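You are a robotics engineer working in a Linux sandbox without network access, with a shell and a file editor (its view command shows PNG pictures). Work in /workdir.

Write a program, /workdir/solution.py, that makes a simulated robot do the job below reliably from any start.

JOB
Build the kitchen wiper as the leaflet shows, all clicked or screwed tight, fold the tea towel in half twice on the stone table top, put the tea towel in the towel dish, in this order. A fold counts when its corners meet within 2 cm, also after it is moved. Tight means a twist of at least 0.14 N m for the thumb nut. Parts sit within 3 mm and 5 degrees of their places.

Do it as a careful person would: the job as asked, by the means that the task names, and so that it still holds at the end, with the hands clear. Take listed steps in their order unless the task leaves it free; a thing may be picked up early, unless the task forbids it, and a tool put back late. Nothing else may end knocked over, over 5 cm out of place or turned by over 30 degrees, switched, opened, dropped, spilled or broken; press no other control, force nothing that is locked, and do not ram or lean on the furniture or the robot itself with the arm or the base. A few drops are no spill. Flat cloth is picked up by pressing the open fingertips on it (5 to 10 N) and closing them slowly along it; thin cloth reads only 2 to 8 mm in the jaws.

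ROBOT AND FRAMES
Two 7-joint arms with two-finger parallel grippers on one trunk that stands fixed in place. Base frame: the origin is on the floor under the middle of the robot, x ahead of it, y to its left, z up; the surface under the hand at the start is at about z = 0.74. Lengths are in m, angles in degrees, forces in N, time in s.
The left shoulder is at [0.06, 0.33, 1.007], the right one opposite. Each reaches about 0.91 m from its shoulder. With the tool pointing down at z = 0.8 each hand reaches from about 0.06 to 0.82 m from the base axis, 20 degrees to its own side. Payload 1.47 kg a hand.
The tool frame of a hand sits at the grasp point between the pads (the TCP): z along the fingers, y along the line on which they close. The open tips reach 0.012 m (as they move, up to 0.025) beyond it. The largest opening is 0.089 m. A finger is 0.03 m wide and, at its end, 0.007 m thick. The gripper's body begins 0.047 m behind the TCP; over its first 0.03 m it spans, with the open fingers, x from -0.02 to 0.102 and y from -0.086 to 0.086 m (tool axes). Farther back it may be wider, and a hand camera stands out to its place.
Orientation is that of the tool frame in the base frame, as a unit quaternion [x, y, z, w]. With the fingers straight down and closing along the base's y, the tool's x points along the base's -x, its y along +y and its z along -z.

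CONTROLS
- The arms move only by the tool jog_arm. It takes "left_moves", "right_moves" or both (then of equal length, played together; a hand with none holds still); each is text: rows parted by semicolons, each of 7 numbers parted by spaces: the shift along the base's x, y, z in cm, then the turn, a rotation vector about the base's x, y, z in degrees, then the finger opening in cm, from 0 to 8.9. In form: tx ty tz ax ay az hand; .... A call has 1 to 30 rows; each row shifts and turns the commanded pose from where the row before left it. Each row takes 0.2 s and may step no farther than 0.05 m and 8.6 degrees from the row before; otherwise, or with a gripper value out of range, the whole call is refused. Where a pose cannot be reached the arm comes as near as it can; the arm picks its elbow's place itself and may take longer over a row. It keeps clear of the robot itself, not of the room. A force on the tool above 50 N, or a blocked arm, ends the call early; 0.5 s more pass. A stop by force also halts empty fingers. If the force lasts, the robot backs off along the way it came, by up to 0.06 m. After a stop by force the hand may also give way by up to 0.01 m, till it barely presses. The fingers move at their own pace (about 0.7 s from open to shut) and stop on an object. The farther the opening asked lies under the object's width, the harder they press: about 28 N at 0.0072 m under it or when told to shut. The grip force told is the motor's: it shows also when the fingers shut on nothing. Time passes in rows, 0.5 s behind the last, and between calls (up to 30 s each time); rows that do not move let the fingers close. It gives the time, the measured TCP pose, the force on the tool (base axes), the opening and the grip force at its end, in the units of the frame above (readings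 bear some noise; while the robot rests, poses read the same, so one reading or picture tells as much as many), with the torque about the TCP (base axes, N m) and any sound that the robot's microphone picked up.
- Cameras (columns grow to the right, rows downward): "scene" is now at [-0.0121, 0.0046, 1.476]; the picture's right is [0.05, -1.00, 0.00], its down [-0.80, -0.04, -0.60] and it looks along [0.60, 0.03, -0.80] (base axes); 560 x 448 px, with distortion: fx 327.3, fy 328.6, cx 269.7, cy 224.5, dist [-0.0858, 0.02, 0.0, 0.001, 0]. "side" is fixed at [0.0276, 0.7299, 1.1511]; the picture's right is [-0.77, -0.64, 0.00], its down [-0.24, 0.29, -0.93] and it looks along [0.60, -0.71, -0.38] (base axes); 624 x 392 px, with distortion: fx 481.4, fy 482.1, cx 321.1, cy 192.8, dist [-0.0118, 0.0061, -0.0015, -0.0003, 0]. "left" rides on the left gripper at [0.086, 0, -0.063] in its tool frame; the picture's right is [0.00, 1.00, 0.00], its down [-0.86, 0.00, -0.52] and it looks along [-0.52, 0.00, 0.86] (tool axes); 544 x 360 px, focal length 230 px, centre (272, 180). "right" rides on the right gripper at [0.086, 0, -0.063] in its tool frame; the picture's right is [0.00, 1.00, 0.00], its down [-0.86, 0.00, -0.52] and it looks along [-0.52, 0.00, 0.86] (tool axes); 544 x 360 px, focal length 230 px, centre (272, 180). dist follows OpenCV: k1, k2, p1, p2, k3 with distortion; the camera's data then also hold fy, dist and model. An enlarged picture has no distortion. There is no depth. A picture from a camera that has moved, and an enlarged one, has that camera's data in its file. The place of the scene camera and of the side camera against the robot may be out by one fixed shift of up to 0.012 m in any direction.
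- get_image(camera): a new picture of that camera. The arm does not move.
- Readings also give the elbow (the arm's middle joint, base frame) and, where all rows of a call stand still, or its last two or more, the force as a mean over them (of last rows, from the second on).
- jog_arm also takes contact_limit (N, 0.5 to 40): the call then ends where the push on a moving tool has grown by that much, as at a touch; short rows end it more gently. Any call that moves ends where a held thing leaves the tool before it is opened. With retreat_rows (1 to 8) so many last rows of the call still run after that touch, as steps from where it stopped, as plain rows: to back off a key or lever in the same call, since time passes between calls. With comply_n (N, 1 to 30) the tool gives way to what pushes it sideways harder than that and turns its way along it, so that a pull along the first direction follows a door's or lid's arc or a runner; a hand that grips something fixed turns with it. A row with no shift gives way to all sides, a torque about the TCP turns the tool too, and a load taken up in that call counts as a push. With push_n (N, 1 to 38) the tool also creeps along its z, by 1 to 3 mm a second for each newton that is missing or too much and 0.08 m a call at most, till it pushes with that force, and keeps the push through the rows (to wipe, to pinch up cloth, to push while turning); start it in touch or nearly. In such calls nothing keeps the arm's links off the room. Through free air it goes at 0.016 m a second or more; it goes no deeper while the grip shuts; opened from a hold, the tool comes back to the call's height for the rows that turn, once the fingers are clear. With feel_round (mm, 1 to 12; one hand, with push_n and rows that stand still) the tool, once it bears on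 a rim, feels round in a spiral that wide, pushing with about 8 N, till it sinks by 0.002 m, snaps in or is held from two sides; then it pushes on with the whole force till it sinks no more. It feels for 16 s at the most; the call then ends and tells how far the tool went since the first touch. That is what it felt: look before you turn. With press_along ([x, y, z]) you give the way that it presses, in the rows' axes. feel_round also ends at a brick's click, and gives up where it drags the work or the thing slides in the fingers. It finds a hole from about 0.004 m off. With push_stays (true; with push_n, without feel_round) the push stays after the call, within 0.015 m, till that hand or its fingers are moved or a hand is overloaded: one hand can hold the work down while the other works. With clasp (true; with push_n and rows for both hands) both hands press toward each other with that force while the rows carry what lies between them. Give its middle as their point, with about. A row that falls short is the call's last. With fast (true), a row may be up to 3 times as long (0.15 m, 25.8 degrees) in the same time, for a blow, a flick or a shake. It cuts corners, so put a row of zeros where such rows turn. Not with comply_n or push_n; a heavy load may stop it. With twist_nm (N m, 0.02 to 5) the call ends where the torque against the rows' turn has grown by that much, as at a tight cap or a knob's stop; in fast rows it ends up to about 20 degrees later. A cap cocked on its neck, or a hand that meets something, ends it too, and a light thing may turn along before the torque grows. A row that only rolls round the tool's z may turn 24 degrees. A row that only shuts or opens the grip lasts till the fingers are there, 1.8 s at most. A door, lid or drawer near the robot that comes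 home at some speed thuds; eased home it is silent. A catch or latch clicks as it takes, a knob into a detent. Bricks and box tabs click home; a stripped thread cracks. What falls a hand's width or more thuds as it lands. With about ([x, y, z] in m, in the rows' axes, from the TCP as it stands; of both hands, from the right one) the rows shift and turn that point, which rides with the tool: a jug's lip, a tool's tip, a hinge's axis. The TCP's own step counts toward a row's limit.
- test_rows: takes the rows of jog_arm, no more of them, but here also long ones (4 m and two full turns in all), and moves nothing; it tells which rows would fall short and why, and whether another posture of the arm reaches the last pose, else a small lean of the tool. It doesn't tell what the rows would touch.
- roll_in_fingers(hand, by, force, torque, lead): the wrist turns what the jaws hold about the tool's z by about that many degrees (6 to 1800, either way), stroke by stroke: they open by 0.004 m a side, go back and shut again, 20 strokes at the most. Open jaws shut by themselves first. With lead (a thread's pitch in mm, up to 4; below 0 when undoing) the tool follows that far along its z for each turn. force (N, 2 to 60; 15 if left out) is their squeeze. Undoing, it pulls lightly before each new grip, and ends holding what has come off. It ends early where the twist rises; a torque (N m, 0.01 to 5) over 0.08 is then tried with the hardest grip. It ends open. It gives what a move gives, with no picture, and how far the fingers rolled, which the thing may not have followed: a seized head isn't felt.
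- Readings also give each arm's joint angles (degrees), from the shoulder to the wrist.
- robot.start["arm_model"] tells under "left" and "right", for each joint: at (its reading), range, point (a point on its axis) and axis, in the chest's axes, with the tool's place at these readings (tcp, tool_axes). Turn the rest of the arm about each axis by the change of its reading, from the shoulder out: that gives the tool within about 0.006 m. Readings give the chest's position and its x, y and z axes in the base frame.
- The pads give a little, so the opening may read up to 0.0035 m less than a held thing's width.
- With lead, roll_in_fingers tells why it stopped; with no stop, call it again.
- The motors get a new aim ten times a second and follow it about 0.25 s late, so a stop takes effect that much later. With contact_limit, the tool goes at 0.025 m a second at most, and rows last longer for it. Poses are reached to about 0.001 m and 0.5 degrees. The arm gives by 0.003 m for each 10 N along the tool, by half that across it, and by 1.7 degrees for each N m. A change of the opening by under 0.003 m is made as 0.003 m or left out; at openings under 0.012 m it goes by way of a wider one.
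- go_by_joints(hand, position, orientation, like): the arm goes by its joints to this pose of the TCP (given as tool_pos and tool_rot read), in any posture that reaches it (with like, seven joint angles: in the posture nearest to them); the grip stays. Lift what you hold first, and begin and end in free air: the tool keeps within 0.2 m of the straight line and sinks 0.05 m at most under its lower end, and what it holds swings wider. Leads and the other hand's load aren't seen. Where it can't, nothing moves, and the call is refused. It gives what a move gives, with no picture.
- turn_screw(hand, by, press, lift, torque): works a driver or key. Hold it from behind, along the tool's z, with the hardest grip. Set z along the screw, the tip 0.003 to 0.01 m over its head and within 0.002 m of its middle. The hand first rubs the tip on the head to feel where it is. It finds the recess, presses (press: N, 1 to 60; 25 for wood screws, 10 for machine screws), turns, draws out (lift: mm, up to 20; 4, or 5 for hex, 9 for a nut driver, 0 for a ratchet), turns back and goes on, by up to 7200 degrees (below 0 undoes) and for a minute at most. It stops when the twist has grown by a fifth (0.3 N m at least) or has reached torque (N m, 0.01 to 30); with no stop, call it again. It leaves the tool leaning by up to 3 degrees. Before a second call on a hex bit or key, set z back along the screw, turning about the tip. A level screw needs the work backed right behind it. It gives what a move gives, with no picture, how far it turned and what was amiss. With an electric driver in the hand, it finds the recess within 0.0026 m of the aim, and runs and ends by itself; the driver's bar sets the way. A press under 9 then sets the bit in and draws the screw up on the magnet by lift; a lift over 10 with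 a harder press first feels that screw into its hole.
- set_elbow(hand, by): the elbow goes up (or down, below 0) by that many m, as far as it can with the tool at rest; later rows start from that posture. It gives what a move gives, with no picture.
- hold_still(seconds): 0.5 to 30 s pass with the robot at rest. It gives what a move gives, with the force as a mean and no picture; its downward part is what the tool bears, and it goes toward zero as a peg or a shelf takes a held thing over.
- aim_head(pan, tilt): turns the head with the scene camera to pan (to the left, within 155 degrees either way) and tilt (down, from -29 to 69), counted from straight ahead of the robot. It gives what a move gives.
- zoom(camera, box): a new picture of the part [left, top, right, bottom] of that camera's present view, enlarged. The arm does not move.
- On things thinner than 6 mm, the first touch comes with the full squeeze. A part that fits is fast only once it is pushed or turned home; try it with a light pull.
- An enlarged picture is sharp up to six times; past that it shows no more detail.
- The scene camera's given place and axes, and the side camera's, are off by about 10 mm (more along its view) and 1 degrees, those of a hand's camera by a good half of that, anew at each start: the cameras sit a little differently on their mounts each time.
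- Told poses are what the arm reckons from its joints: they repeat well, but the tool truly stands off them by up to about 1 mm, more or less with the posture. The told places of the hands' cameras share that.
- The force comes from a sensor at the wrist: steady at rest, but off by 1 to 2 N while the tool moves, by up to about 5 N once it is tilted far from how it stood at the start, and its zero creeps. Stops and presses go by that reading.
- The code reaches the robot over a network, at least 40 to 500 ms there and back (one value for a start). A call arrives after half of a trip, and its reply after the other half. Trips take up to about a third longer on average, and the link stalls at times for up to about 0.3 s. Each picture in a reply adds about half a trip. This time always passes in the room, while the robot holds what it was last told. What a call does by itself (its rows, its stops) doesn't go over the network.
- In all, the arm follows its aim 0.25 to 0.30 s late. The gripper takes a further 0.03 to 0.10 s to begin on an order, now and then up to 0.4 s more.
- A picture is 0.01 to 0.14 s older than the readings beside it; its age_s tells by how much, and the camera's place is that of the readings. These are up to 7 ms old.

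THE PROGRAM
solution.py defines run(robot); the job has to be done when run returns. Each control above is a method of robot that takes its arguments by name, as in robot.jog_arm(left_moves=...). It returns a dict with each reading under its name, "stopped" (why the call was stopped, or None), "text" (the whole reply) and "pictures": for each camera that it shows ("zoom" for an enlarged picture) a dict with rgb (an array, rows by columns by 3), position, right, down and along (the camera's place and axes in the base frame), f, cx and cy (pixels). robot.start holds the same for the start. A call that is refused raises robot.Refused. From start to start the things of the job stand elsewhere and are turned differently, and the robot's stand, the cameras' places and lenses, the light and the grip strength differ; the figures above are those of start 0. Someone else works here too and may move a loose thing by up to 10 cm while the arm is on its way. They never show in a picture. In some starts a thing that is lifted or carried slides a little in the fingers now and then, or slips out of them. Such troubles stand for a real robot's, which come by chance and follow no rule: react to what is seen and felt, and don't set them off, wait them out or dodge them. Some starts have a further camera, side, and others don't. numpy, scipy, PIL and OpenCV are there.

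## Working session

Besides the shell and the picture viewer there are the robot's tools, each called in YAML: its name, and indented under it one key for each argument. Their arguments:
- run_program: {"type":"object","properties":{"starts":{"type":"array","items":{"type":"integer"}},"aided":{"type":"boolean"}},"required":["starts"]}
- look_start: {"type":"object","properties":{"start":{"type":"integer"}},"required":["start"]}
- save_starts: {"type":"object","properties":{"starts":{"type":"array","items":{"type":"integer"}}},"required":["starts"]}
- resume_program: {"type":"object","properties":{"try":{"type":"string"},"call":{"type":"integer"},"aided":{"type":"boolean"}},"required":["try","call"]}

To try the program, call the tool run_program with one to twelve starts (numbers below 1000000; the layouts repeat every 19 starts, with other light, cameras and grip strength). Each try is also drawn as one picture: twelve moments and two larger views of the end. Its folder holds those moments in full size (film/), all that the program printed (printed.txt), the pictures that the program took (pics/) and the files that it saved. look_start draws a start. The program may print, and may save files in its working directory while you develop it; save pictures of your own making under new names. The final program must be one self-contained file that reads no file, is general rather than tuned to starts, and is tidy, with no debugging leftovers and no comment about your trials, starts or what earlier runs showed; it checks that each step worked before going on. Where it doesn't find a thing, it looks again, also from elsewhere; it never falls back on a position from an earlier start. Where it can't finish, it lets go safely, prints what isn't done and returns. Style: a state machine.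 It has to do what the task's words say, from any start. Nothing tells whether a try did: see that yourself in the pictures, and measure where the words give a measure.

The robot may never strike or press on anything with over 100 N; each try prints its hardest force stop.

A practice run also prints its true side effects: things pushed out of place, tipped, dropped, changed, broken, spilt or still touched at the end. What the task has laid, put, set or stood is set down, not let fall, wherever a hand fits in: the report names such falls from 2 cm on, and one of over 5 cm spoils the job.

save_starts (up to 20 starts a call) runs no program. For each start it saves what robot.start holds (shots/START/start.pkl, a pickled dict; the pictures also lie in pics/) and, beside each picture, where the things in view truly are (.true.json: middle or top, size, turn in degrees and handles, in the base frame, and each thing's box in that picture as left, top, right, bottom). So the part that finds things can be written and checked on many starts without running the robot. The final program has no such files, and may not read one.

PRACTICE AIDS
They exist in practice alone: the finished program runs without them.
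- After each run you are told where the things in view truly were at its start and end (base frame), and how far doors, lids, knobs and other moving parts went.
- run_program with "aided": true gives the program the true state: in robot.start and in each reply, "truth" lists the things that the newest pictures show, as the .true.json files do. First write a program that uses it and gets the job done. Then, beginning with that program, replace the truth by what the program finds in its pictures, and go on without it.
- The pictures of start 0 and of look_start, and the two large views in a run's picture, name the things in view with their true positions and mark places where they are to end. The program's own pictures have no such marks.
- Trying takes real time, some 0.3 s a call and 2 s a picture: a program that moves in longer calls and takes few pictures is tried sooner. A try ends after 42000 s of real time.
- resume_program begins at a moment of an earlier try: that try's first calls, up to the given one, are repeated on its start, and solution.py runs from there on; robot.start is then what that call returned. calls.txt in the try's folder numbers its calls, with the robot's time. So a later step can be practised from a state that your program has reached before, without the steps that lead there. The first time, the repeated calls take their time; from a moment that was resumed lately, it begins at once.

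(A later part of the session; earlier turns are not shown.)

```bash
cd /workdir/dev; cat p0_head.py p1_motion.py p70_cloth.py
```

```text
"""Build the kitchen wiper, fold the tea towel twice and put it in the towel dish."""
import collections
import enum
import functools
import itertools
import math
import re
from dataclasses import dataclass, field, replace

import cv2
import numpy as np
from scipy import ndimage, optimize, spatial
from scipy.spatial.transform import Rotation

TABLE_Z = 0.74
MM = 0.001
UP = np.array([0.0, 0.0, 1.0])


class Setback(Exception):
    """A step did not work; the state machine may look again and repeat it."""


class Lost(Setback):
    """A part is not where it should be."""


def unit(vector):
    vector = np.asarray(vector, float)
    return vector / max(np.linalg.norm(vector), 1e-12)


def distance(a, b):
    """Distance of two points as seen from above."""
    return math.hypot(a[0] - b[0], a[1] - b[1])


def wrap(angle, period=360.0):
    return (angle + period / 2) % period - period / 2


def heading(angle):
    return np.array([math.cos(math.radians(angle)), math.sin(math.radians(angle)), 0.0])


def bearing(vector):
    return math.degrees(math.atan2(vector[1], vector[0]))


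def at_height(point, z):
    return np.array([point[0], point[1], z])


def turn_z(angle):
    return Rotation.from_euler("z", angle, degrees=True).as_matrix()


def turn_by(rotation_vector):
    return Rotation.from_rotvec(rotation_vector, degrees=True).as_matrix()


def rotation_vector(matrix):
    return Rotation.from_matrix(matrix).as_rotvec(degrees=True)


@dataclass(frozen=True)
class Frame:
    """Place and axes of a thing, a tool or a camera."""

    pos: np.ndarray
    axes: np.ndarray = field(default_factory=lambda: np.eye(3))

    @classmethod
    def level(cls, pos, yaw=0.0):
        return cls(np.array(pos, float), turn_z(yaw))

    @property
    def yaw(self):
        return bearing(self.axes[:, 0])

    @property
    def tilt(self):
        return math.degrees(math.acos(min(1.0, abs(self.axes[2, 2]))))

    def world(self, points):
        return np.asarray(points, float) @ self.axes.T + self.pos

    def local(self, points):
        return (np.asarray(points, float) - self.pos) @ self.axes

    def inverse(self):
        return Frame(-self.pos @ self.axes, self.axes.T)

    def shifted(self, shift):
        return Frame(self.pos + shift, self.axes)

    def raised(self, height):
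        return self.shifted(height * UP)

    def __matmul__(self, other):
        return Frame(self.world(other.pos), self.axes @ other.axes)


# ---------------------------------------------------------------- arms

FINGERS_DOWN = np.diag([-1.0, 1.0, -1.0])
WIDE_OPEN = 0.089
CAMERA_IN_TOOL = np.array([0.086, 0.0, -0.063])
ROW_SHIFT, ROW_TURN, MAX_ROWS = 0.045, 8.0, 30
ROLL_MARGIN = 28.0
UPPER_ARM, FOREARM, WRIST, HAND = 0.297, 0.351, 0.076, 0.247
GIVE, STRETCH = 0.00047, 0.00012  # m for each N of a push: along the fingers, and outwards


def tool_frame(pos, yaw, lean=(0.0, 0.0, 0.0)):
    """Fingers down, the hand camera looking along `yaw`, then leant by a rotation vector."""
    return Frame(np.array(pos, float), turn_by(lean) @ turn_z(yaw) @ FINGERS_DOWN)


def yaw_and_lean(tool):
    fingers = tool.axes[:, 2]
    lean = unit(np.cross(-UP, fingers)) * math.degrees(math.acos(np.clip(-fingers[2], -1, 1)))
    return bearing(-(turn_by(-lean) @ tool.axes)[:, 0]), lean


def lean_towards(direction, angle):
    """The lean that points the fingers this far out of the vertical, along a bearing."""
    return angle * heading(direction - 90.0)


def tip_length(opening):
    """How far the fingertips reach beyond the tool's grasp point."""
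    return np.interp(opening, [0.0, 0.016, 0.03, 0.048, 0.07, 0.089],
                     [0.0247, 0.025, 0.0246, 0.023, 0.0186, 0.0122])


class Arm:
    """One arm with its gripper. It keeps track of the pose that it was last told."""

    def __init__(self, body, side):
        self.body, self.side = body, side
        self.model = {key: np.array(value, float)
                      for key, value in body.robot.start["arm_model"][side].items()}
        self.chest = Frame(np.array(body.readings["chest position"], float),
                           np.array(body.readings["chest axes"], float).T)
        self.shoulder = self.chest.world(self.model["point"][0])
        self.aim = self.pose
        self.opening = min(self.width, WIDE_OPEN)

    def reading(self, name):
        return self.body.readings[f"{self.side}_{name}"]

    @property
    def pose(self):
        return Frame(np.array(self.reading("tool_pos"), float),
                     Rotation.from_quat(self.reading("tool_rot")).as_matrix())

    @property
    def width(self):
        return self.reading("grip_width")

    @property
    def holds_something(self):
        return self.reading("finger_force") > 2 and self.width > self.opening + 0.5 * MM

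    @property
    def force(self):
        return np.array(self.reading("contact_force"), float)

    @property
    def torque(self):
        return np.array(self.reading("torque"), float)

    @property
    def is_contorted(self):
        """Whether the joints have drifted away from the plain posture with the elbow up."""
        _, _, upper_arm, _, forearm, wrist, _ = self.reading("joint angles")
        return max(abs(upper_arm), abs(forearm)) > 45 or wrist < 5

    def azimuth(self, point):
        return bearing(np.asarray(point) - self.shoulder)

    def roll(self, tool):
        """The hand's yaw against the arm's direction; the wrist cannot turn through 0."""
        return (yaw_and_lean(tool)[0] - self.azimuth(tool.world([0, 0, -0.25]))) % 360.0

    def spare_reach(self, tool):
        """How much farther the arm could stretch at this pose; below 0 it cannot take it."""
        if not ROLL_MARGIN <= self.roll(tool) <= 360.0 - ROLL_MARGIN:
            return -1.0
        fingers = tool.axes[:, 2]
        to_wrist = tool.pos - HAND * fingers - self.shoulder
        along = to_wrist @ fingers
        across = np.linalg.norm(to_wrist - along * fingers) - WRIST
        return UPPER_ARM + FOREARM - math.hypot(along, across)

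    def within_reach(self, tool):
        """The pose, drawn towards the shoulder as far as it lies beyond the arm's reach."""
        spare = self.spare_reach(tool)
        return tool.shifted(1.3 * spare * heading(self.azimuth(tool.pos))) if -1 < spare < 0 else tool

    def balls(self, tool):
        """Middles of balls that together cover the forearm and the hand, with the elbow up."""
        fingers = tool.axes[:, 2]
        flange = tool.pos - HAND * fingers
        wrist = flange - WRIST * unit(np.cross(np.cross(fingers, flange - self.shoulder), fingers))
        line, length = unit(wrist - self.shoulder), np.linalg.norm(wrist - self.shoulder)
        along = (UPPER_ARM ** 2 - FOREARM ** 2 + length ** 2) / (2 * length)
        elbow = self.shoulder + along * line + math.sqrt(max(UPPER_ARM ** 2 - along ** 2, 0)) * unit(UP - line[2] * line)
        return np.vstack([np.linspace(elbow, wrist, 7), np.linspace(flange, tool.pos - 0.08 * fingers, 4),
                          tool.world([[0.06, 0, -0.09], [0, 0.008, -0.07], [0, -0.008, -0.07]])])

    def poses_between(self, start, goal, step, least=1):
        (yaw, lean), (goal_yaw, goal_lean) = yaw_and_lean(start), yaw_and_lean(goal)
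        turn = wrap(goal_yaw - yaw)
        turn += 360.0 * round((self.roll(goal) - self.roll(start) - turn) / 360.0)
        angle = math.hypot(turn, np.linalg.norm(goal_lean - lean)) * (1 + start.tilt / 200)
        count = max(least, math.ceil(np.linalg.norm(goal.pos - start.pos) / step),
                    math.ceil(angle / ROW_TURN))
        return [tool_frame(start.pos + t * (goal.pos - start.pos), yaw + t * turn,
                           lean + t * (goal_lean - lean))
                for t in np.arange(1, count + 1) / count]

    def path(self, goals, step=ROW_SHIFT):
        """Poses, a row apart, through the goals; each goal is held for a row."""
        poses = [self.aim]
        for goal in goals:
            poses += self.poses_between(poses[-1], goal, step) + [goal]
        return poses[1:-1]

    def rows(self, poses, openings=None):
        text = []
        for before, after, opening in zip([self.aim] + poses, poses, openings or itertools.repeat(self.opening)):
            numbers = [*100 * (after.pos - before.pos),
                       *rotation_vector(after.axes @ before.axes.T), 100 * opening]
            text.append(" ".join(f"{number:.4f}" for number in numbers))
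        return "; ".join(text)

    def move(self, *goals, step=ROW_SHIFT, opening=None, **options):
        if opening is not None:
            self.opening = min(opening, WIDE_OPEN)
        return self.body.play({self: self.path(goals, step)}, **options)

    def stay(self, rows=1, opening=None, **options):
        if opening is not None:
            self.opening = min(opening, WIDE_OPEN)
        return self.body.play({self: [self.aim] * rows}, **options)

    def has_arrived(self, goal, tolerance=0.006):
        """After a move through free air: whether the hand is at its goal. The aim is kept from drifting off."""
        pose = self.pose
        share = 0.3 if np.linalg.norm(pose.pos - self.aim.pos) < 0.006 else 1.0
        self.aim = Frame(self.aim.pos + share * (pose.pos - self.aim.pos),
                         turn_by(share * rotation_vector(pose.axes @ self.aim.axes.T)) @ self.aim.axes)
        return np.linalg.norm(pose.pos - goal.pos) < tolerance

    def reach(self, *goals, **options):
        """Move through free air, and insist on arriving."""
        for way in (goals, goals[-1:]):
            if self.move(*way, **options)["stopped"]:
                break
            if self.has_arrived(goals[-1]):
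                return
        raise Setback(f"the {self.side} hand did not get where it was sent")

    def lower(self, goal, limit, step=0.005):
        """Go towards the goal until a touch; returns the height that is left."""
        self.move(goal, step=step, contact_limit=limit)
        return self.pose.pos[2] - goal.pos[2]

    def come_down_to(self, goal):
        """Descend to the goal and make up for what the joints' friction keeps it off."""
        self.reach(goal, step=0.006)
        pose = self.pose
        self.move(Frame(2 * goal.pos - at_height(pose.pos, goal.pos[2]), goal.axes @ pose.axes.T @ goal.axes))

    def drawn_in(self, force):
        """The shift that makes up for how the arm stretches outwards when it pushes down."""
        return -STRETCH * force * heading(self.azimuth(self.aim.pos))

    def push(self, force, before=0.0, rows=3, **options):
        """Raise the push along the fingers to this force."""
        poses = [self.aim.shifted(self.drawn_in(force - before) * row / rows) for row in range(1, rows + 1)]
        return self.body.play({self: poses}, push_n=force, **options)

    def shut_slowly(self, force, step=0.004):
        """Shut the fingers bit by bit while they push with this force."""
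        openings = [*np.arange(self.opening - step, 0.012, -step), 0.0, 0.0]
        moves = self.rows([self.aim] * len(openings), openings)
        self.body.call("jog_arm", push_n=force, **{f"{self.side}_moves": moves})
        self.aim, self.opening = self.pose, 0.0

    def spin(self, angle, rate=23.0, **options):
        """Roll about the fingers, clockwise as seen from above, by `rate` degrees a row."""
        turns = np.linspace(0, angle, math.ceil(abs(angle) / rate) + 1)[1:] if angle else [0.0]
        return self.body.play({self: [self.aim @ Frame.level([0, 0, 0], turn) for turn in turns]}, **options)

    def back_off(self, height):
        """Rise from a push, which leaves the commanded pose an unknown way under the tool."""
        goal = self.pose.raised(height)
        self.move(self.aim.raised(height))
        self.aim = self.pose
        if goal.pos[2] - self.pose.pos[2] > 3 * MM:
            self.move(goal)

    def take_posture(self, goal):
        """Go to the goal by the joints, into the posture with the elbow up."""
        sign = self.model["axis"][0][2]
        roll = self.roll(goal) - 180.0
        like = [sign * self.azimuth(goal.pos), 0.0, 0.0, 120.0, 0.0, 60.0, -sign * roll]
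        self.body.call("go_by_joints", hand=self.side, position=goal.pos.tolist(), like=like,
                       orientation=Rotation.from_matrix(goal.axes).as_quat().tolist())
        self.aim = goal if np.linalg.norm(self.pose.pos - goal.pos) < 3 * MM else self.pose


class Body:
    """The robot's controls and its latest readings."""

    def __init__(self, robot):
        self.robot = robot
        self.readings = dict(robot.start)
        self.sounds = []
        self.left, self.right = Arm(self, "left"), Arm(self, "right")
        self.arms = (self.left, self.right)

    def other(self, arm):
        return self.right if arm is self.left else self.left

    def call(self, control, **arguments):
        try:
            reply = getattr(self.robot, control)(**arguments)
        except self.robot.Refused as refusal:
            raise Setback(f"{control} was refused: {refusal}") from refusal
        self.readings.update(reply)
        self.sounds += re.findall("heard: (.*)", reply["text"])
        return reply

    def move_together(self, stages, step=ROW_SHIFT, **options):
        """Move the arms in step through stages; each stage gives a pose for each of them."""
        paths = {arm: [arm.aim] for arm in stages[0]}
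        for stage in stages:
            count = max(len(arm.poses_between(paths[arm][-1], goal, step)) for arm, goal in stage.items())
            for arm, goal in stage.items():
                paths[arm] += arm.poses_between(paths[arm][-1], goal, step, count)
        return self.play({arm: poses[1:] for arm, poses in paths.items()}, **options)

    def play(self, paths, **options):
        """Play a list of poses for one arm or for both, until its end or a stop."""
        length = max(map(len, paths.values()))
        paths = {arm: poses + poses[-1:] * (length - len(poses)) for arm, poses in paths.items()}
        for first in range(0, length, MAX_ROWS):
            parts = {arm: poses[first:first + MAX_ROWS] for arm, poses in paths.items()}
            moves = {f"{arm.side}_moves": arm.rows(poses) for arm, poses in parts.items()}
            reply = self.call("jog_arm", **moves, **options)
            for arm, poses in parts.items():
                strayed = reply["stopped"] or "push_n" in options or f"{arm.side} hand out of reach" in reply["text"]
                arm.aim = arm.pose if strayed else poses[-1]
            if reply["stopped"]:
                break
        return reply


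# ---------------------------------------------------------------- seeing the tea towel

TOWEL_WIDTH, TOWEL_LENGTH = 0.253, 0.358
CLOTH_Z = TABLE_Z + MM


def left_of(direction):
    return np.cross(UP, direction)


def fitted_line(points):
    """A point and the direction of the line along most of the points, and how far they stray from it."""
    x, y, *middle = cv2.fitLine((points[:, :2] / MM).astype(np.float32), cv2.DIST_HUBER, 0.7, 0.01, 0.01)[:, 0]
    point, direction = at_height(np.array(middle) * MM, CLOTH_Z), np.array([x, y, 0.0])
    direction *= np.sign(direction @ (points[-1] - points[0]))
    return point, direction, np.sqrt(np.mean(((points - point) @ left_of(direction)) ** 2))


def crossing(point, direction, other_point, other_direction):
    normal = left_of(other_direction)
    return point + direction * ((other_point - point) @ normal) / (direction @ normal)


@dataclass(eq=False)
class Corner:
    """A bend in the towel's outline, and the directions in which the outline goes on and back from it.

    `index` is its place on the outline. `merit` tells how much it looks like one of the cloth's own
    corners, and `way` is 1 if the short edge of such a corner follows it on the outline, else -1.
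    """

    pos: np.ndarray
    onward: np.ndarray
    backward: np.ndarray
    index: int
    way: int
    merit: float = 0.0

    def inside(self, inset):
        return self.pos + inset * (self.onward + self.backward)


@dataclass(eq=False)
class Edge:
    """A stretch of the outline between two bends, taken for an edge of the cloth or a part of one."""

    ends: tuple
    is_short: bool
    seen_length: float

    @property
    def length(self):
        return TOWEL_WIDTH if self.is_short else TOWEL_LENGTH

    @property
    def flap(self):
        """How far inside this stretch the towel is pinched."""
        return 0.047 if self.is_short else 0.03

    @property
    def depth(self):
        """How far the towel hangs down from this stretch."""
        return math.hypot(TOWEL_WIDTH + TOWEL_LENGTH - self.length, max(0.0, self.length - self.seen_length))

    @property
    def merit(self):
        """It is best to hang the towel from a whole edge with two real corners, and easiest from its far side."""
        share, skew = self.seen_length / self.length, wrap(bearing(self.ends[1].pos - self.ends[0].pos) - 90)
        return min(share, 1 / share) * (0.4 + sum(math.sqrt(corner.merit) for corner in self.ends)) * (1 - (skew / 400) ** 2)


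class Cloth:
    """The towel as seen from above: its outline, a point each mm and anticlockwise, and its free corners."""

    def __init__(self, plan, mask):
        self.plan, self.mask = plan, mask
        self.points = plan.points(mask)
        self.middle, self.area = self.points.mean(axis=0), len(self.points) * plan.step ** 2
        contour = cv2.findContours(mask.astype(np.uint8), cv2.RETR_EXTERNAL, cv2.CHAIN_APPROX_NONE)[0][0][:, 0]
        outline = ndimage.gaussian_filter1d(np.array([plan.point(*pixel) for pixel in contour]), 1.2, 0, mode="wrap")
        if np.cross(outline, np.roll(outline, -1, axis=0))[:, 2].sum() < 0:
            outline = outline[::-1]
        marks = np.cumsum(np.linalg.norm(outline - np.roll(outline, 1, axis=0), axis=1))
        self.outline = np.stack([np.interp(np.arange(0, marks[-1], MM), marks, axis, period=marks[-1])
                                 for axis in outline.T], axis=1)
        self.green = plan.mask("green") & mask
        self.stripes = ndimage.binary_erosion(mask, iterations=2) & ~self.green
        self.bends = self.find_bends()
        self.corners = [bend for bend in self.bends if bend.merit]
        if self.lies_open > 0.85:
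            for corner in self.corners:
                corner.merit /= 1 + (np.linalg.norm(self.box(0.0) - corner.pos, axis=1).min() / 0.03) ** 2
        self.edges = self.find_edges()

    @property
    def lies_open(self):
        return self.area / (TOWEL_WIDTH * TOWEL_LENGTH)

    def along(self, index, first, last):
        """The outline from so many mm after a place on it to so many; below 0 is before it."""
        steps = np.arange(first, last, 1 if last > first else -1)
        return self.outline[(index + steps) % len(self.outline)]

    def length_between(self, first, last):
        count = (last - first) % len(self.outline)
        way = self.outline[np.linspace(first, first + count, count // 20 + 2).astype(int) % len(self.outline)]
        return np.linalg.norm(np.diff(way, axis=0), axis=1).sum()

    def nearest(self, point):
        """The place on the outline that is nearest to a point."""
        return np.argmin(np.linalg.norm(self.outline - point, axis=1))

    def find_bends(self):
        before, after = (np.roll(self.outline, shift, axis=0) - self.outline for shift in (18, -18))
        angles = np.degrees(np.arctan2(np.cross(after, before)[:, 2], (after * before).sum(axis=1))) % 360
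        outer = (angles < 140) & (angles == ndimage.minimum_filter1d(angles, 41, mode="wrap"))
        inner = (angles > 215) & (angles == ndimage.maximum_filter1d(angles, 41, mode="wrap"))
        bends = [max((self.corner_at(index, way) for way in (1, -1)), key=lambda corner: corner.merit)
                 for index in np.flatnonzero(outer | inner)]
        return [bend if bend.merit > 0.3 and angles[bend.index] < 128 else replace(bend, pos=self.outline[bend.index], merit=0.0)
                for bend in bends]

    def corner_at(self, index, way):
        """A real corner is square, sharp and green, and has a stripe a little way from its short edge."""
        short_point, short, short_stray = fitted_line(self.along(index, 6 * way, 42 * way))
        long_point, long, long_stray = fitted_line(self.along(index, -6 * way, -42 * way))
        skew = abs(short @ long)
        pos = crossing(short_point, short, long_point, long) if skew < 0.8 else self.outline[index]
        grid = pos + np.arange(6, 40)[:, None, None] * MM * short + np.arange(4, 52)[:, None] * MM * long
        green = self.plan.sample(self.green, grid[:, :18]).mean()
        stripe = self.plan.sample(self.stripes, grid[:, 22:]).mean(axis=0).max()
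        blunt = max(0.0, distance(pos, self.outline[self.nearest(pos)]) - 0.004)
        flaws = (skew / 0.65) ** 2 + (short_stray ** 2 + long_stray ** 2 + blunt ** 2) / 0.003 ** 2
        return Corner(pos, *(short, long)[::way], index, way, green ** 2 * stripe * math.exp(-flaws))

    def find_edges(self):
        """The stretches from each real corner to the next one, and the smooth stretches between bends."""
        edges = {}
        for bends in (self.bends, self.corners):
            for first, second in zip(bends, bends[1:] + bends[:1]):
                is_short = first.way == 1 if first.merit > second.merit else second.merit > 0 and second.way == -1
                edge = Edge((first, second), is_short, self.length_between(first.index, second.index) + 0.004)
                whole = first.way != second.way and 0.6 < edge.seen_length / edge.length < 1.08
                if edge.seen_length > 0.15 and (whole or bends is self.bends):
                    edges[edge.ends] = edge
        return list(edges.values())

    def rectangle(self):
        """The four corners of the spread towel; one that is turned in has no merit."""
        box, corners = self.box(0.0), []
        for back, pos, on in zip(np.roll(box, 1, axis=0), box, np.roll(box, -1, axis=0)):
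            index, way = self.nearest(pos), 1 if distance(on, pos) < distance(back, pos) else -1
            is_filled = (self.outline[index] - pos) @ unit(self.middle - pos) < 0.006
            guess = Corner(pos, unit(on - pos), unit(back - pos), index, way, 0.1 * is_filled)
            found = [corner for corner in self.corners if corner.way == way and distance(corner.pos, pos) < 0.12]
            corners.append(max([guess, *found], key=lambda corner: corner.merit))
        return corners

    def border(self, point, direction):
        """Where the way from a point on the towel leaves it."""
        way = point + np.arange(0, 0.4, MM / 2)[:, None] * direction
        return way[np.argmin(self.plan.sample(self.mask, way))]

    def box(self, side):
        """The corners of the four straight lines round a folded towel, anticlockwise from the ends of one side."""
        middle, _, angle = cv2.minAreaRect((self.outline[:, :2] / MM).astype(np.float32))
        lines = []
        for turn in (-90, 0, 90, 180):
            outwards = heading(side + wrap(angle - side, 90) + turn)
            out, along = ((self.outline - at_height(middle, 0) * MM) @ axis for axis in (outwards, left_of(outwards)))
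            lines.append(fitted_line(self.outline[(out > 0) & (abs(along) < 0.75 * abs(along).max())])[:2])
        return np.array([crossing(*line, *next_line) for line, next_line in zip(lines, lines[1:] + lines[:1])])
```

```bash
cd /workdir/dev; cat p71_towel.py
```

```text
# ---------------------------------------------------------------- handling cloth

NO_LEAN = np.zeros(3)
ARM_GAP, MAKE_ROOM, CLOTH_HOVER = 0.135, (0, 9, 18, 27), 0.055
PINCH_OPENING, PINCH_FORCE, PITCHES = 0.035, 8, (0, 7, -7, 14, -14)
LANDING = 0.007
HANG, HAUL_TILT, TUFT_HEIGHT = 0.23, 30, 0.014


def fingertips(opening):
    """The corners of the fingers' ends, in the tool frame."""
    half = opening / 2 / MM + 7
    return block((-15, 15), (-half, half), (tip_length(opening) / MM,))


def tip_of(tool, opening=0.0):
    """The middle of the fingertips, at the height of their lowest edge."""
    tips = tool.world(fingertips(opening))
    return at_height(tips.mean(axis=0), tips[:, 2].min())


def tip_frame(tip, yaw, lean=NO_LEAN, opening=0.0):
    tool = tool_frame(np.zeros(3), yaw, lean)
    return tool.shifted(tip - tip_of(tool, opening))


def reaching(arm, tip, yaw, lean, least=0):
    """The pose with shut fingertips at a point, leant outwards as far as the arm needs it; else None."""
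    for extra in range(least, 50, 3):
        pose = tip_frame(tip, yaw, lean + lean_towards(arm.azimuth(tip), extra))
        if can_take(arm, pose):
            return pose
        if arm.spare_reach(pose) == -1:
            break
    return None


def arms_gap(stage):
    """The distance between the two arms' middle lines when they have these poses."""
    balls = [arm.balls(pose) for arm, pose in stage.items()]
    return spatial.distance.cdist(*balls).min() if len(balls) == 2 else np.inf


@dataclass
class Pinch:
    """Where and how a hand gathers a ridge of cloth; the ridge runs along `yaw`."""

    arm: Arm
    tip: np.ndarray
    yaw: float
    pitch: float
    opening: float

    @property
    def pose(self):
        return tip_frame(self.tip, self.yaw, lean_towards(self.yaw, self.pitch), self.opening)

    @property
    def cost(self):
        return abs(self.pitch) / 10 + abs(self.arm.roll(self.pose) - 180) / 90


def near_first(pinches):
    return sorted(pinches, key=lambda pinch: pinch.tip[0])


@dataclass
class Hold:
    """One hand or two on an edge or a crease of the towel.

    A stage of its way is (x, y, z, line, span, tilt): the middle between the fingertips, the bearing
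    from the first hand to the second, their distance, and the fingers' lean to the left of that line.
    """

    pinches: list
    line: float
    span: float
    drop: float
    slack: float = 0.0
    crosswise: bool = False

    @property
    def arms(self):
        return [pinch.arm for pinch in self.pinches]

    @property
    def start(self):
        tips = [pinch.tip for pinch in self.pinches]
        return np.array([*np.mean(tips, axis=0) + 0.03 * UP, self.line, min(distance(tips[0], tips[-1]), self.span), 0.0])

    def poses(self, stage):
        """The hands' poses at a stage, or None if they cannot take it. The nearer one leans out of the other arm's way."""
        line, span, tilt = stage[3:]
        splay = np.clip((0.16 - span) / 0.003, 0, 20) * (len(self.pinches) - 1)
        for room in MAKE_ROOM:
            poses = {}
            for pinch, side in zip(self.pinches, (-1, 1)):
                yaw = line + 90 * self.crosswise + 180 * round((pinch.yaw - self.line - 90 * self.crosswise) / 180)
                offset, lean = side * span / 2 * heading(line), lean_towards(line + 90, tilt) + lean_towards(line, -side * splay)
                poses[pinch.arm] = reaching(pinch.arm, stage[:3] + offset, yaw, lean, room * (offset[0] < 0))
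            if not all(poses.values()):
                break
            if arms_gap(poses) > ARM_GAP:
                return poses
        return None

    def way(self, *stages):
        """The poses at short steps through the stages."""
        yield self.poses(stages[0])
        for start, end in zip(stages, stages[1:]):
            count = math.ceil(max(np.linalg.norm((end - start)[:3]) / 0.06, *abs(end - start)[[3, 5]] / 15, 1))
            yield from map(self.poses, np.linspace(start, end, count + 1)[1:])


@dataclass
class Lay:
    """A way to lay hanging cloth down: the hands move along `course` and finish at `end`.

    With `outside`, the cloth is first let down beside the table, at that x, so that the table's edge
    strokes it flat. The pinches, which lie `flap` from the cloth's edge, are then unrolled at the end.
    """

    hold: Hold
    end: np.ndarray
    course: float
    line: float
    tilt: float = 0.0
    outside: float = None
    flap: float = 0.0

    @property
    def unrolls(self):
        return self.outside is not None

    @property
    def unrolling(self):
        return (self.flap + 0.012) * heading(self.course)

    @property
    def hanging(self):
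        """Where the hands are when the cloth hangs free."""
        hold, ahead = self.hold, heading(self.course)
        if self.unrolls:
            run = (self.end[..., :1] - self.outside + hold.span / 2 * abs(ahead[1])) / ahead[0]
            return self.end - run * ahead + (hold.drop + 0.05) * UP
        return self.end - (hold.drop + 0.045) * ahead + (hold.drop + 0.015) * UP

    def stages(self, span):
        """From hanging free to landed; a last step back lays the flap beyond the fingers out ahead."""
        if self.unrolls:
            beyond = self.end + (self.flap - 0.02) * (heading(self.course) + 1.15 * UP)
            way = [self.hanging - 0.15 * UP, beyond, self.end - 0.003 * UP]
        else:
            way = [(self.hanging + self.end) / 2, self.end]
        stages = [np.array([*middle, self.line, span, 0.0]) for middle in (self.hanging, *way)]
        stages[-1][5] = self.tilt * np.sign(wrap(self.line - self.course))
        return stages

    def may_reach(self):
        """For each of many ends, whether the hands' distances from their shoulders leave a chance."""
        hold, chance = self.hold, True
        landing = (self.end + self.unrolling, 0.715) if self.unrolls else (self.end, 0.85)
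        for (arm, side), (middles, farthest) in itertools.product(zip(hold.arms, (-1, 1)), (landing, (self.hanging, 0.88))):
            reach = np.hypot(*(middles + side * hold.span / 2 * heading(self.line) - arm.shoulder)[:, :2].T)
            chance &= (NEAREST < reach) & (reach < farthest)
        return chance

    def lands_upright(self):
        poses = self.hold.poses(self.stages(self.hold.span)[-1])
        return all(pose.tilt < 0.5 and can_take(arm, pose.shifted(self.unrolling))
                   for arm, pose in poses.items())

    @property
    def lift(self):
        start = self.hold.start
        hanging = self.stages(start[4])[0]
        risen = start + 0.2 * (hanging - start)
        risen[2] = min(hanging[2], start[2] + 0.15)
        return [start, risen, hanging]

    def footprint(self, width):
        """Points on the place where the cloth will lie."""
        along, across = np.meshgrid(np.linspace(-self.hold.drop, 0.03 + 1.6 * self.flap, 16),
                                    np.linspace(-width / 2, width / 2, 16))
        return Frame.level(self.end, self.course).world(np.c_[along.ravel(), across.ravel(), 0 * along.ravel()])


@dataclass
class Haul:
    """A way to lay hanging layers down so that they do not fan out.

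    They are let down beside the table, at `outside` along x, and then drawn up over its edge
    along `course`, with the fingertips at `height`. The hand leans the way that it pulls.
    """

    hold: Hold
    outside: float
    end: np.ndarray
    course: float
    line: float
    height: float

    @property
    def stages(self):
        """From hanging free to landed."""
        ahead, tilt = heading(self.course), HAUL_TILT * np.sign(wrap(self.line - self.course))
        beside = at_height(self.end - (self.end[0] - self.outside) / ahead[0] * ahead, TABLE_Z)
        arrived = at_height(self.end - 0.6 * (TABLE_Z + self.height - self.end[2]) * ahead, TABLE_Z + self.height)
        return [np.array([*tip, self.line, 0.0, tilt])
                for tip in (beside + HANG * UP, beside + self.height * UP, arrived, self.end)]

    @property
    def lift(self):
        start, risen = self.hold.start, self.hold.start
        risen[2] = TABLE_Z + HANG
        return [start, risen, self.stages[0]]

    @property
    def way(self):
        return self.hold.way(*self.lift, *self.stages[1:])

    @property
    def cost(self):
        """It is best to turn the hand little, and to keep the wrist far from the ends of its turn."""
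        strain = max(abs(arm.roll(pose) - 180) for stage in self.way for arm, pose in stage.items())
        return strain + abs(self.line - self.hold.line) / 2


class ClothHands:
    """Pinches, slides, hangs and lays down cloth."""

    def __init__(self, hands):
        self.hands, self.bench, self.body = hands, hands.bench, hands.body
        self.cloth = None
        self.obstacles = None
        self.holders = []
        self.false_alarm = False
        self.pitches = PITCHES

    def is_free(self, stage, opening=0.0):
        """Whether the hands keep clear of each other and of the things on the table."""
        return bool(stage) and arms_gap(stage) > ARM_GAP and all(
            hand_gaps(pose, opening, self.obstacles).min() > 0.008 for pose in stage.values())

    def is_passable(self, way):
        before = None
        for stage in way:
            if not self.is_free(stage) or (before and any(
                    abs(arm.roll(stage[arm]) - arm.roll(before[arm])) > 90 for arm in stage)):
                return False
            before = stage
        return True

    def pinches(self, arm, tip, ridge, pitches=(), opening=PINCH_OPENING, z=CLOTH_Z):
        """The ways in which a hand can pinch at a place, with its camera to either side."""
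        found = []
        for turn, sign in ((0, 1), (180, -1)):
            ways = (Pinch(arm, at_height(tip, z), ridge + turn, sign * pitch, opening) for pitch in pitches or self.pitches)
            found += itertools.islice((way for way in ways if can_take(arm, way.pose.raised(CLOTH_HOVER))
                                       and self.is_free({arm: way.pose}, opening)), 1)
        return sorted(found, key=lambda pinch: pinch.cost)

    def pairs(self, tips, ridges):
        """The ways in which the two hands can pinch at two places, best first."""
        pairs = [pair for arms in (self.body.arms, self.body.arms[::-1])
                 for pair in itertools.product(*map(self.pinches, arms, tips, ridges)) if self.aside(*near_first(pair))]
        return sorted(pairs, key=lambda pair: sum(pinch.cost - 10 * pinch.tip[1] * pinch.arm.shoulder[1] for pinch in pair))

    @staticmethod
    def aside(pinch, other):
        """The pose in which a hand that has pinched leaves room for the other one, or None."""
        tilt = np.clip((0.24 - distance(pinch.tip, other.tip)) / 0.003, 0, 30)
        lean = lean_towards(pinch.yaw, pinch.pitch) + lean_towards(bearing(other.tip - pinch.tip), tilt)
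        poses = (reaching(pinch.arm, pinch.tip + 0.008 * UP, pinch.yaw, lean, room) for room in MAKE_ROOM)
        return next((pose for pose in poses if pose and all(
            arms_gap({pinch.arm: pose, other.arm: other.pose.raised(height)}) > ARM_GAP for height in (0, CLOTH_HOVER))), None)

    def hover(self, arm, pose, opening, alone):
        """Bring a hand over the towel, and make sure that the towel still lies as it was seen."""
        self.hands.go(arm, pose.raised(CLOTH_HOVER), opening, alone)
        cloth, place = self.cloth, at_height(tip_of(pose, opening), CLOTH_Z)
        plan = Plan(self.hands.eyes[arm].look([place], 0.09), place - 0.08, place + 0.08, cloth.plan.z, 2 * MM,
                    self.bench.blinds)
        steep = plan.seen & (plan.slant < 1.2)
        points, green = plan.points(steep), plan.mask("green")[steep]
        inside = cloth.plan.sample(ndimage.binary_erosion(cloth.green, iterations=4), points)
        outside = ~cloth.plan.sample(ndimage.binary_dilation(cloth.mask, iterations=6), points)
        mismatch = np.mean((inside & ~green) | (outside & green))
        log("  hover", round(mismatch, 3))
        if mismatch > 0.14 and not self.false_alarm:
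            self.false_alarm = True
            raise Lost("the towel seems to have been moved")

    def touch_down(self, arm, pose, force, thickness=0.012):
        if arm.lower(pose.raised(-0.005), force) > thickness + 0.005:
            raise Lost("the fingers met something on their way to the towel")

    def pinch(self, pinch):
        """Pinch up the cloth. Fingers that slide over it try again wider and harder, and next time more upright."""
        arm = pinch.arm
        self.gather(pinch, PINCH_FORCE)
        if not arm.holds_something or arm.reading("finger_force") < 12:
            arm.stay(opening=arm.width + 0.012)
            arm.move(arm.aim.raised(0.015))
            self.gather(replace(pinch, opening=pinch.opening + 0.01), 10)
        self.pitches = PITCHES if arm.holds_something else PITCHES[:3]
        self.check_grip([arm], "did not pinch up the towel")

    def gather(self, pinch, force):
        """Press both fingertips evenly on the cloth and shut them along it."""
        arm = pinch.arm
        arm.reach(pinch.pose.raised(0.015), opening=pinch.opening)
        arm.stay(2)
        idle_force, idle_torque = arm.force, arm.torque
        self.touch_down(arm, pinch.pose, 3)
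        arm.push(force)
        for _ in range(4):
            tip, load = tip_of(arm.aim, pinch.opening), arm.force - idle_force
            torque = arm.torque - idle_torque - np.cross(tip - arm.aim.pos, load)
            uneven = torque @ heading(pinch.yaw) / max(load[2], 1) / (pinch.opening / 2 + 0.0035)
            log("  uneven", round(uneven, 2), (tip - pinch.tip) * 1000)
            if abs(uneven) < 0.45:
                break
            turn = turn_by(0.7 * np.clip(uneven, -1, 1) * heading(pinch.yaw))
            arm.move(Frame(tip + turn @ (arm.aim.pos - tip), turn @ arm.aim.axes), push_n=force)
            arm.stay(2, push_n=force)
        arm.shut_slowly(force)
        arm.back_off(0.006)

    def grip_ridge(self, pinch):
        """Put the open fingers round a standing ridge, just over the cloth, and shut them."""
        arm = pinch.arm
        arm.reach(pinch.pose.raised(0.025), opening=pinch.opening)
        if arm.lower(pinch.pose, 5) > 0.005:
            raise Lost("the fingers met something on their way to the towel")
        arm.stay(opening=0.0)
        self.check_grip([arm], "missed the ridge of the towel")

    def scoop(self, pinch, outwards):
        """Hold folded cloth down with one finger, and fold its crease up against that finger with the other."""
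        arm = pinch.arm
        tool = tool_frame(np.zeros(3), pinch.yaw, lean_towards(pinch.yaw, pinch.pitch) + lean_towards(outwards + 180, 4))
        side = -np.sign(tool.axes[:, 1] @ heading(outwards))
        openings = np.arange(pinch.opening, 0.0115, -0.004)
        poses = [tool.shifted(pinch.tip - tool.world([0, side * opening / 2, tip_length(opening)]))
                 for opening in [*openings, 0.006, 0.006]]
        self.hover(arm, poses[0], pinch.opening, alone=True)
        arm.reach(poses[0].raised(0.02))
        self.touch_down(arm, poses[0], 3)
        poses = [pose.raised(arm.pose.pos[2] - poses[0].pos[2]) for pose in poses[1:]]
        self.body.call("jog_arm", **{f"{arm.side}_moves": arm.rows(poses, [*openings, 0.0])})
        arm.aim, arm.opening = poses[-1], 0.0
        self.check_grip([arm], "did not scoop up the towel")

    def take(self, hold):
        """Make the pinches of a hold, one hand after the other."""
        first, *others = near_first(hold.pinches)
        self.hover(first.arm, first.pose, first.opening, alone=True)
        self.pinch(first)
        for second in others:
            first.arm.move(self.aside(first, second), step=0.01)
            self.hands.go(second.arm, second.pose.raised(CLOTH_HOVER), second.opening, alone=False)
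            self.pinch(second)

    def check_grip(self, arms, failure="lost the towel"):
        for arm in arms:
            if not arm.holds_something:
                raise Lost(f"the {arm.side} hand {failure}")
            if arm not in self.holders:
                self.holders.append(arm)

    def follow(self, hold, stages, step):
        way = [stage for stage in hold.way(*stages) if stage]
        stopped = self.body.move_together(way, step)["stopped"]
        self.check_grip(hold.arms)
        if stopped or any(np.linalg.norm(arm.pose.pos - goal.pos) > 0.012 for arm, goal in way[-1].items()):
            for arm in hold.arms:
                arm.aim = arm.pose
            raise Setback("the towel did not get where it was carried")

    def stretch(self, hold, stage):
        """Draw the hands apart until the cloth between them is taut; returns their distance."""
        taut = stage.copy()
        taut[4] = hold.span + hold.slack + 0.008
        self.body.play({arm: [arm.aim] * 2 for arm in hold.arms})
        self.body.move_together([hold.poses(taut) or hold.poses(stage)], 0.001, contact_limit=1.5)
        self.check_grip(hold.arms)
        span = distance(*(tip_of(arm.pose) for arm in hold.arms))
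        log("  span", round(span, 4), round(hold.span, 4))
        return span

    def hang_and_lay(self, lay):
        hold = lay.hold
        self.follow(hold, lay.lift, 0.025)
        span = self.stretch(hold, lay.lift[-1]) if len(hold.pinches) == 2 else 0.0
        shot(self.body, "hang")
        self.follow(hold, lay.stages(span), 0.012)
        shot(self.body, "laid")

    def hang_and_haul(self, haul):
        hold, (arm,) = haul.hold, haul.hold.arms
        self.follow(hold, haul.lift, 0.02)
        arm.stay(5)
        gaps(self.body, "hang", haul)
        self.follow(hold, haul.stages[:2], 0.025)
        shot(self.body, "beside")
        self.follow(hold, haul.stages[1:3], 0.012)
        gaps(self.body, "hauled", haul)
        if arm.lower(hold.poses(haul.stages[3])[arm], 4, 0.012) > 0.008:
            raise Lost("the fingers met something where the towel was to lie")
        gaps(self.body, "landed", haul)

    def unroll(self, lay):
        """Undo the pinches: press on the cloth, and open the fingers while they draw it on."""
        arms, self.holders = lay.hold.arms, []
        for arm in arms:
            arm.lower(arm.aim.raised(-0.008), 2)
        self.body.play({arm: [arm.aim] * 2 for arm in arms}, push_n=5)
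        shares = np.linspace(0, 1, 9)[1:]
        openings = list(np.interp(shares, (0.125, 1), (0.013, PINCH_OPENING + 0.006)))
        moves = {f"{arm.side}_moves": arm.rows([arm.aim.shifted(share * lay.unrolling) for share in shares], openings)
                 for arm in arms}
        self.body.call("jog_arm", push_n=5, **moves)
        for arm in arms:
            arm.aim, arm.opening = arm.pose, openings[-1]
        shot(self.body, "unrolled")
        for arm in arms:
            arm.back_off(0.04)

    def release(self):
        """Open the fingers a little and draw them off the cloth along their length."""
        arms, self.holders = self.holders, []
        for arm in arms:
            arm.opening = arm.width + 0.012
        self.body.play({arm: [arm.aim] for arm in arms})
        for back, up in ((0.035, 0.0), (0.0, 0.03)):
            self.body.move_together([{arm: arm.aim.shifted(up * UP - back * arm.aim.axes[:, 2]) for arm in arms}], 0.01)

    def put_down(self):
        """Lay whatever the hands still hold of the towel on the table, and let go of it."""
        arms = self.holders
        if not arms:
            return
        tip = np.mean([tip_of(arm.aim) for arm in arms], axis=0)
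        if tip[2] > TABLE_Z + 0.03 or tip[0] < self.bench.front:
            over = np.array([self.bench.front + 0.1, np.clip(tip[1], -0.1, 0.1), max(tip[2], TABLE_Z + 0.07)])
            shifts = [at_height(tip, over[2]) - tip, over - tip]
            self.body.move_together([{arm: arm.aim.shifted(shift) for arm in arms} for shift in shifts], 0.02)
            shift = np.array([0.15, 0.0, TABLE_Z + TUFT_HEIGHT - over[2]])
            self.body.move_together([{arm: arm.aim.shifted(shift) for arm in arms}], 0.012, contact_limit=5)
        self.release()

    def presses(self, arm, start, end, turn=0.0):
        """The poses with which shut fingers can slide cloth from one place to another and turn it, with their costs."""
        found = []
        for roll, tilt in itertools.product((180, 120, 240), (0, 15, 30)):
            yaw, lean = arm.azimuth(start) + roll, lean_towards(arm.azimuth(start), tilt)
            poses = [tip_frame(at_height(start, CLOTH_Z), yaw, lean), tip_frame(at_height(end, CLOTH_Z), yaw + turn, lean)]
            if all(can_take(arm, pose.raised(CLOTH_HOVER)) and self.is_free({arm: pose}) for pose in poses):
                found.append((tilt + abs(roll - 180) / 10, arm, *poses))
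        return found if min(start[0], end[0]) > self.bench.front + 0.005 else []

    def slide(self, *strokes, thickness=0.012):
        """Slide places on the towel over the table, each from a start to an end; returns whether the hands can."""
        ways = [way for arms in (self.body.arms, self.body.arms[::-1])
                for way in itertools.product(*(self.presses(arm, *stroke) for arm, stroke in zip(arms, strokes)))
                if arms_gap({arm: pose for _, arm, pose, _ in way}) > ARM_GAP + 0.02]
        if not ways:
            return False
        way = min(ways, key=lambda way: sum(cost + 50 * distance(pose.pos, arm.shoulder) for cost, arm, pose, _ in way))
        for index, (_, arm, start, _) in enumerate(way):
            self.hover(arm, start, 0.0, alone=index == 0)
        for _, arm, start, _ in way:
            arm.reach(start.raised(thickness + 0.003))
            self.touch_down(arm, start, 2, thickness)
        self.body.play({arm: [arm.aim] * 2 for _, arm, _, _ in way}, push_n=4)
        self.body.move_together([{arm: end.shifted(arm.aim.pos - start.pos) for _, arm, start, end in way}],
                                0.004 if len(way) == 2 else 0.01, push_n=4)
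        for _, arm, _, _ in way:
            arm.back_off(0.04)
        return True
```

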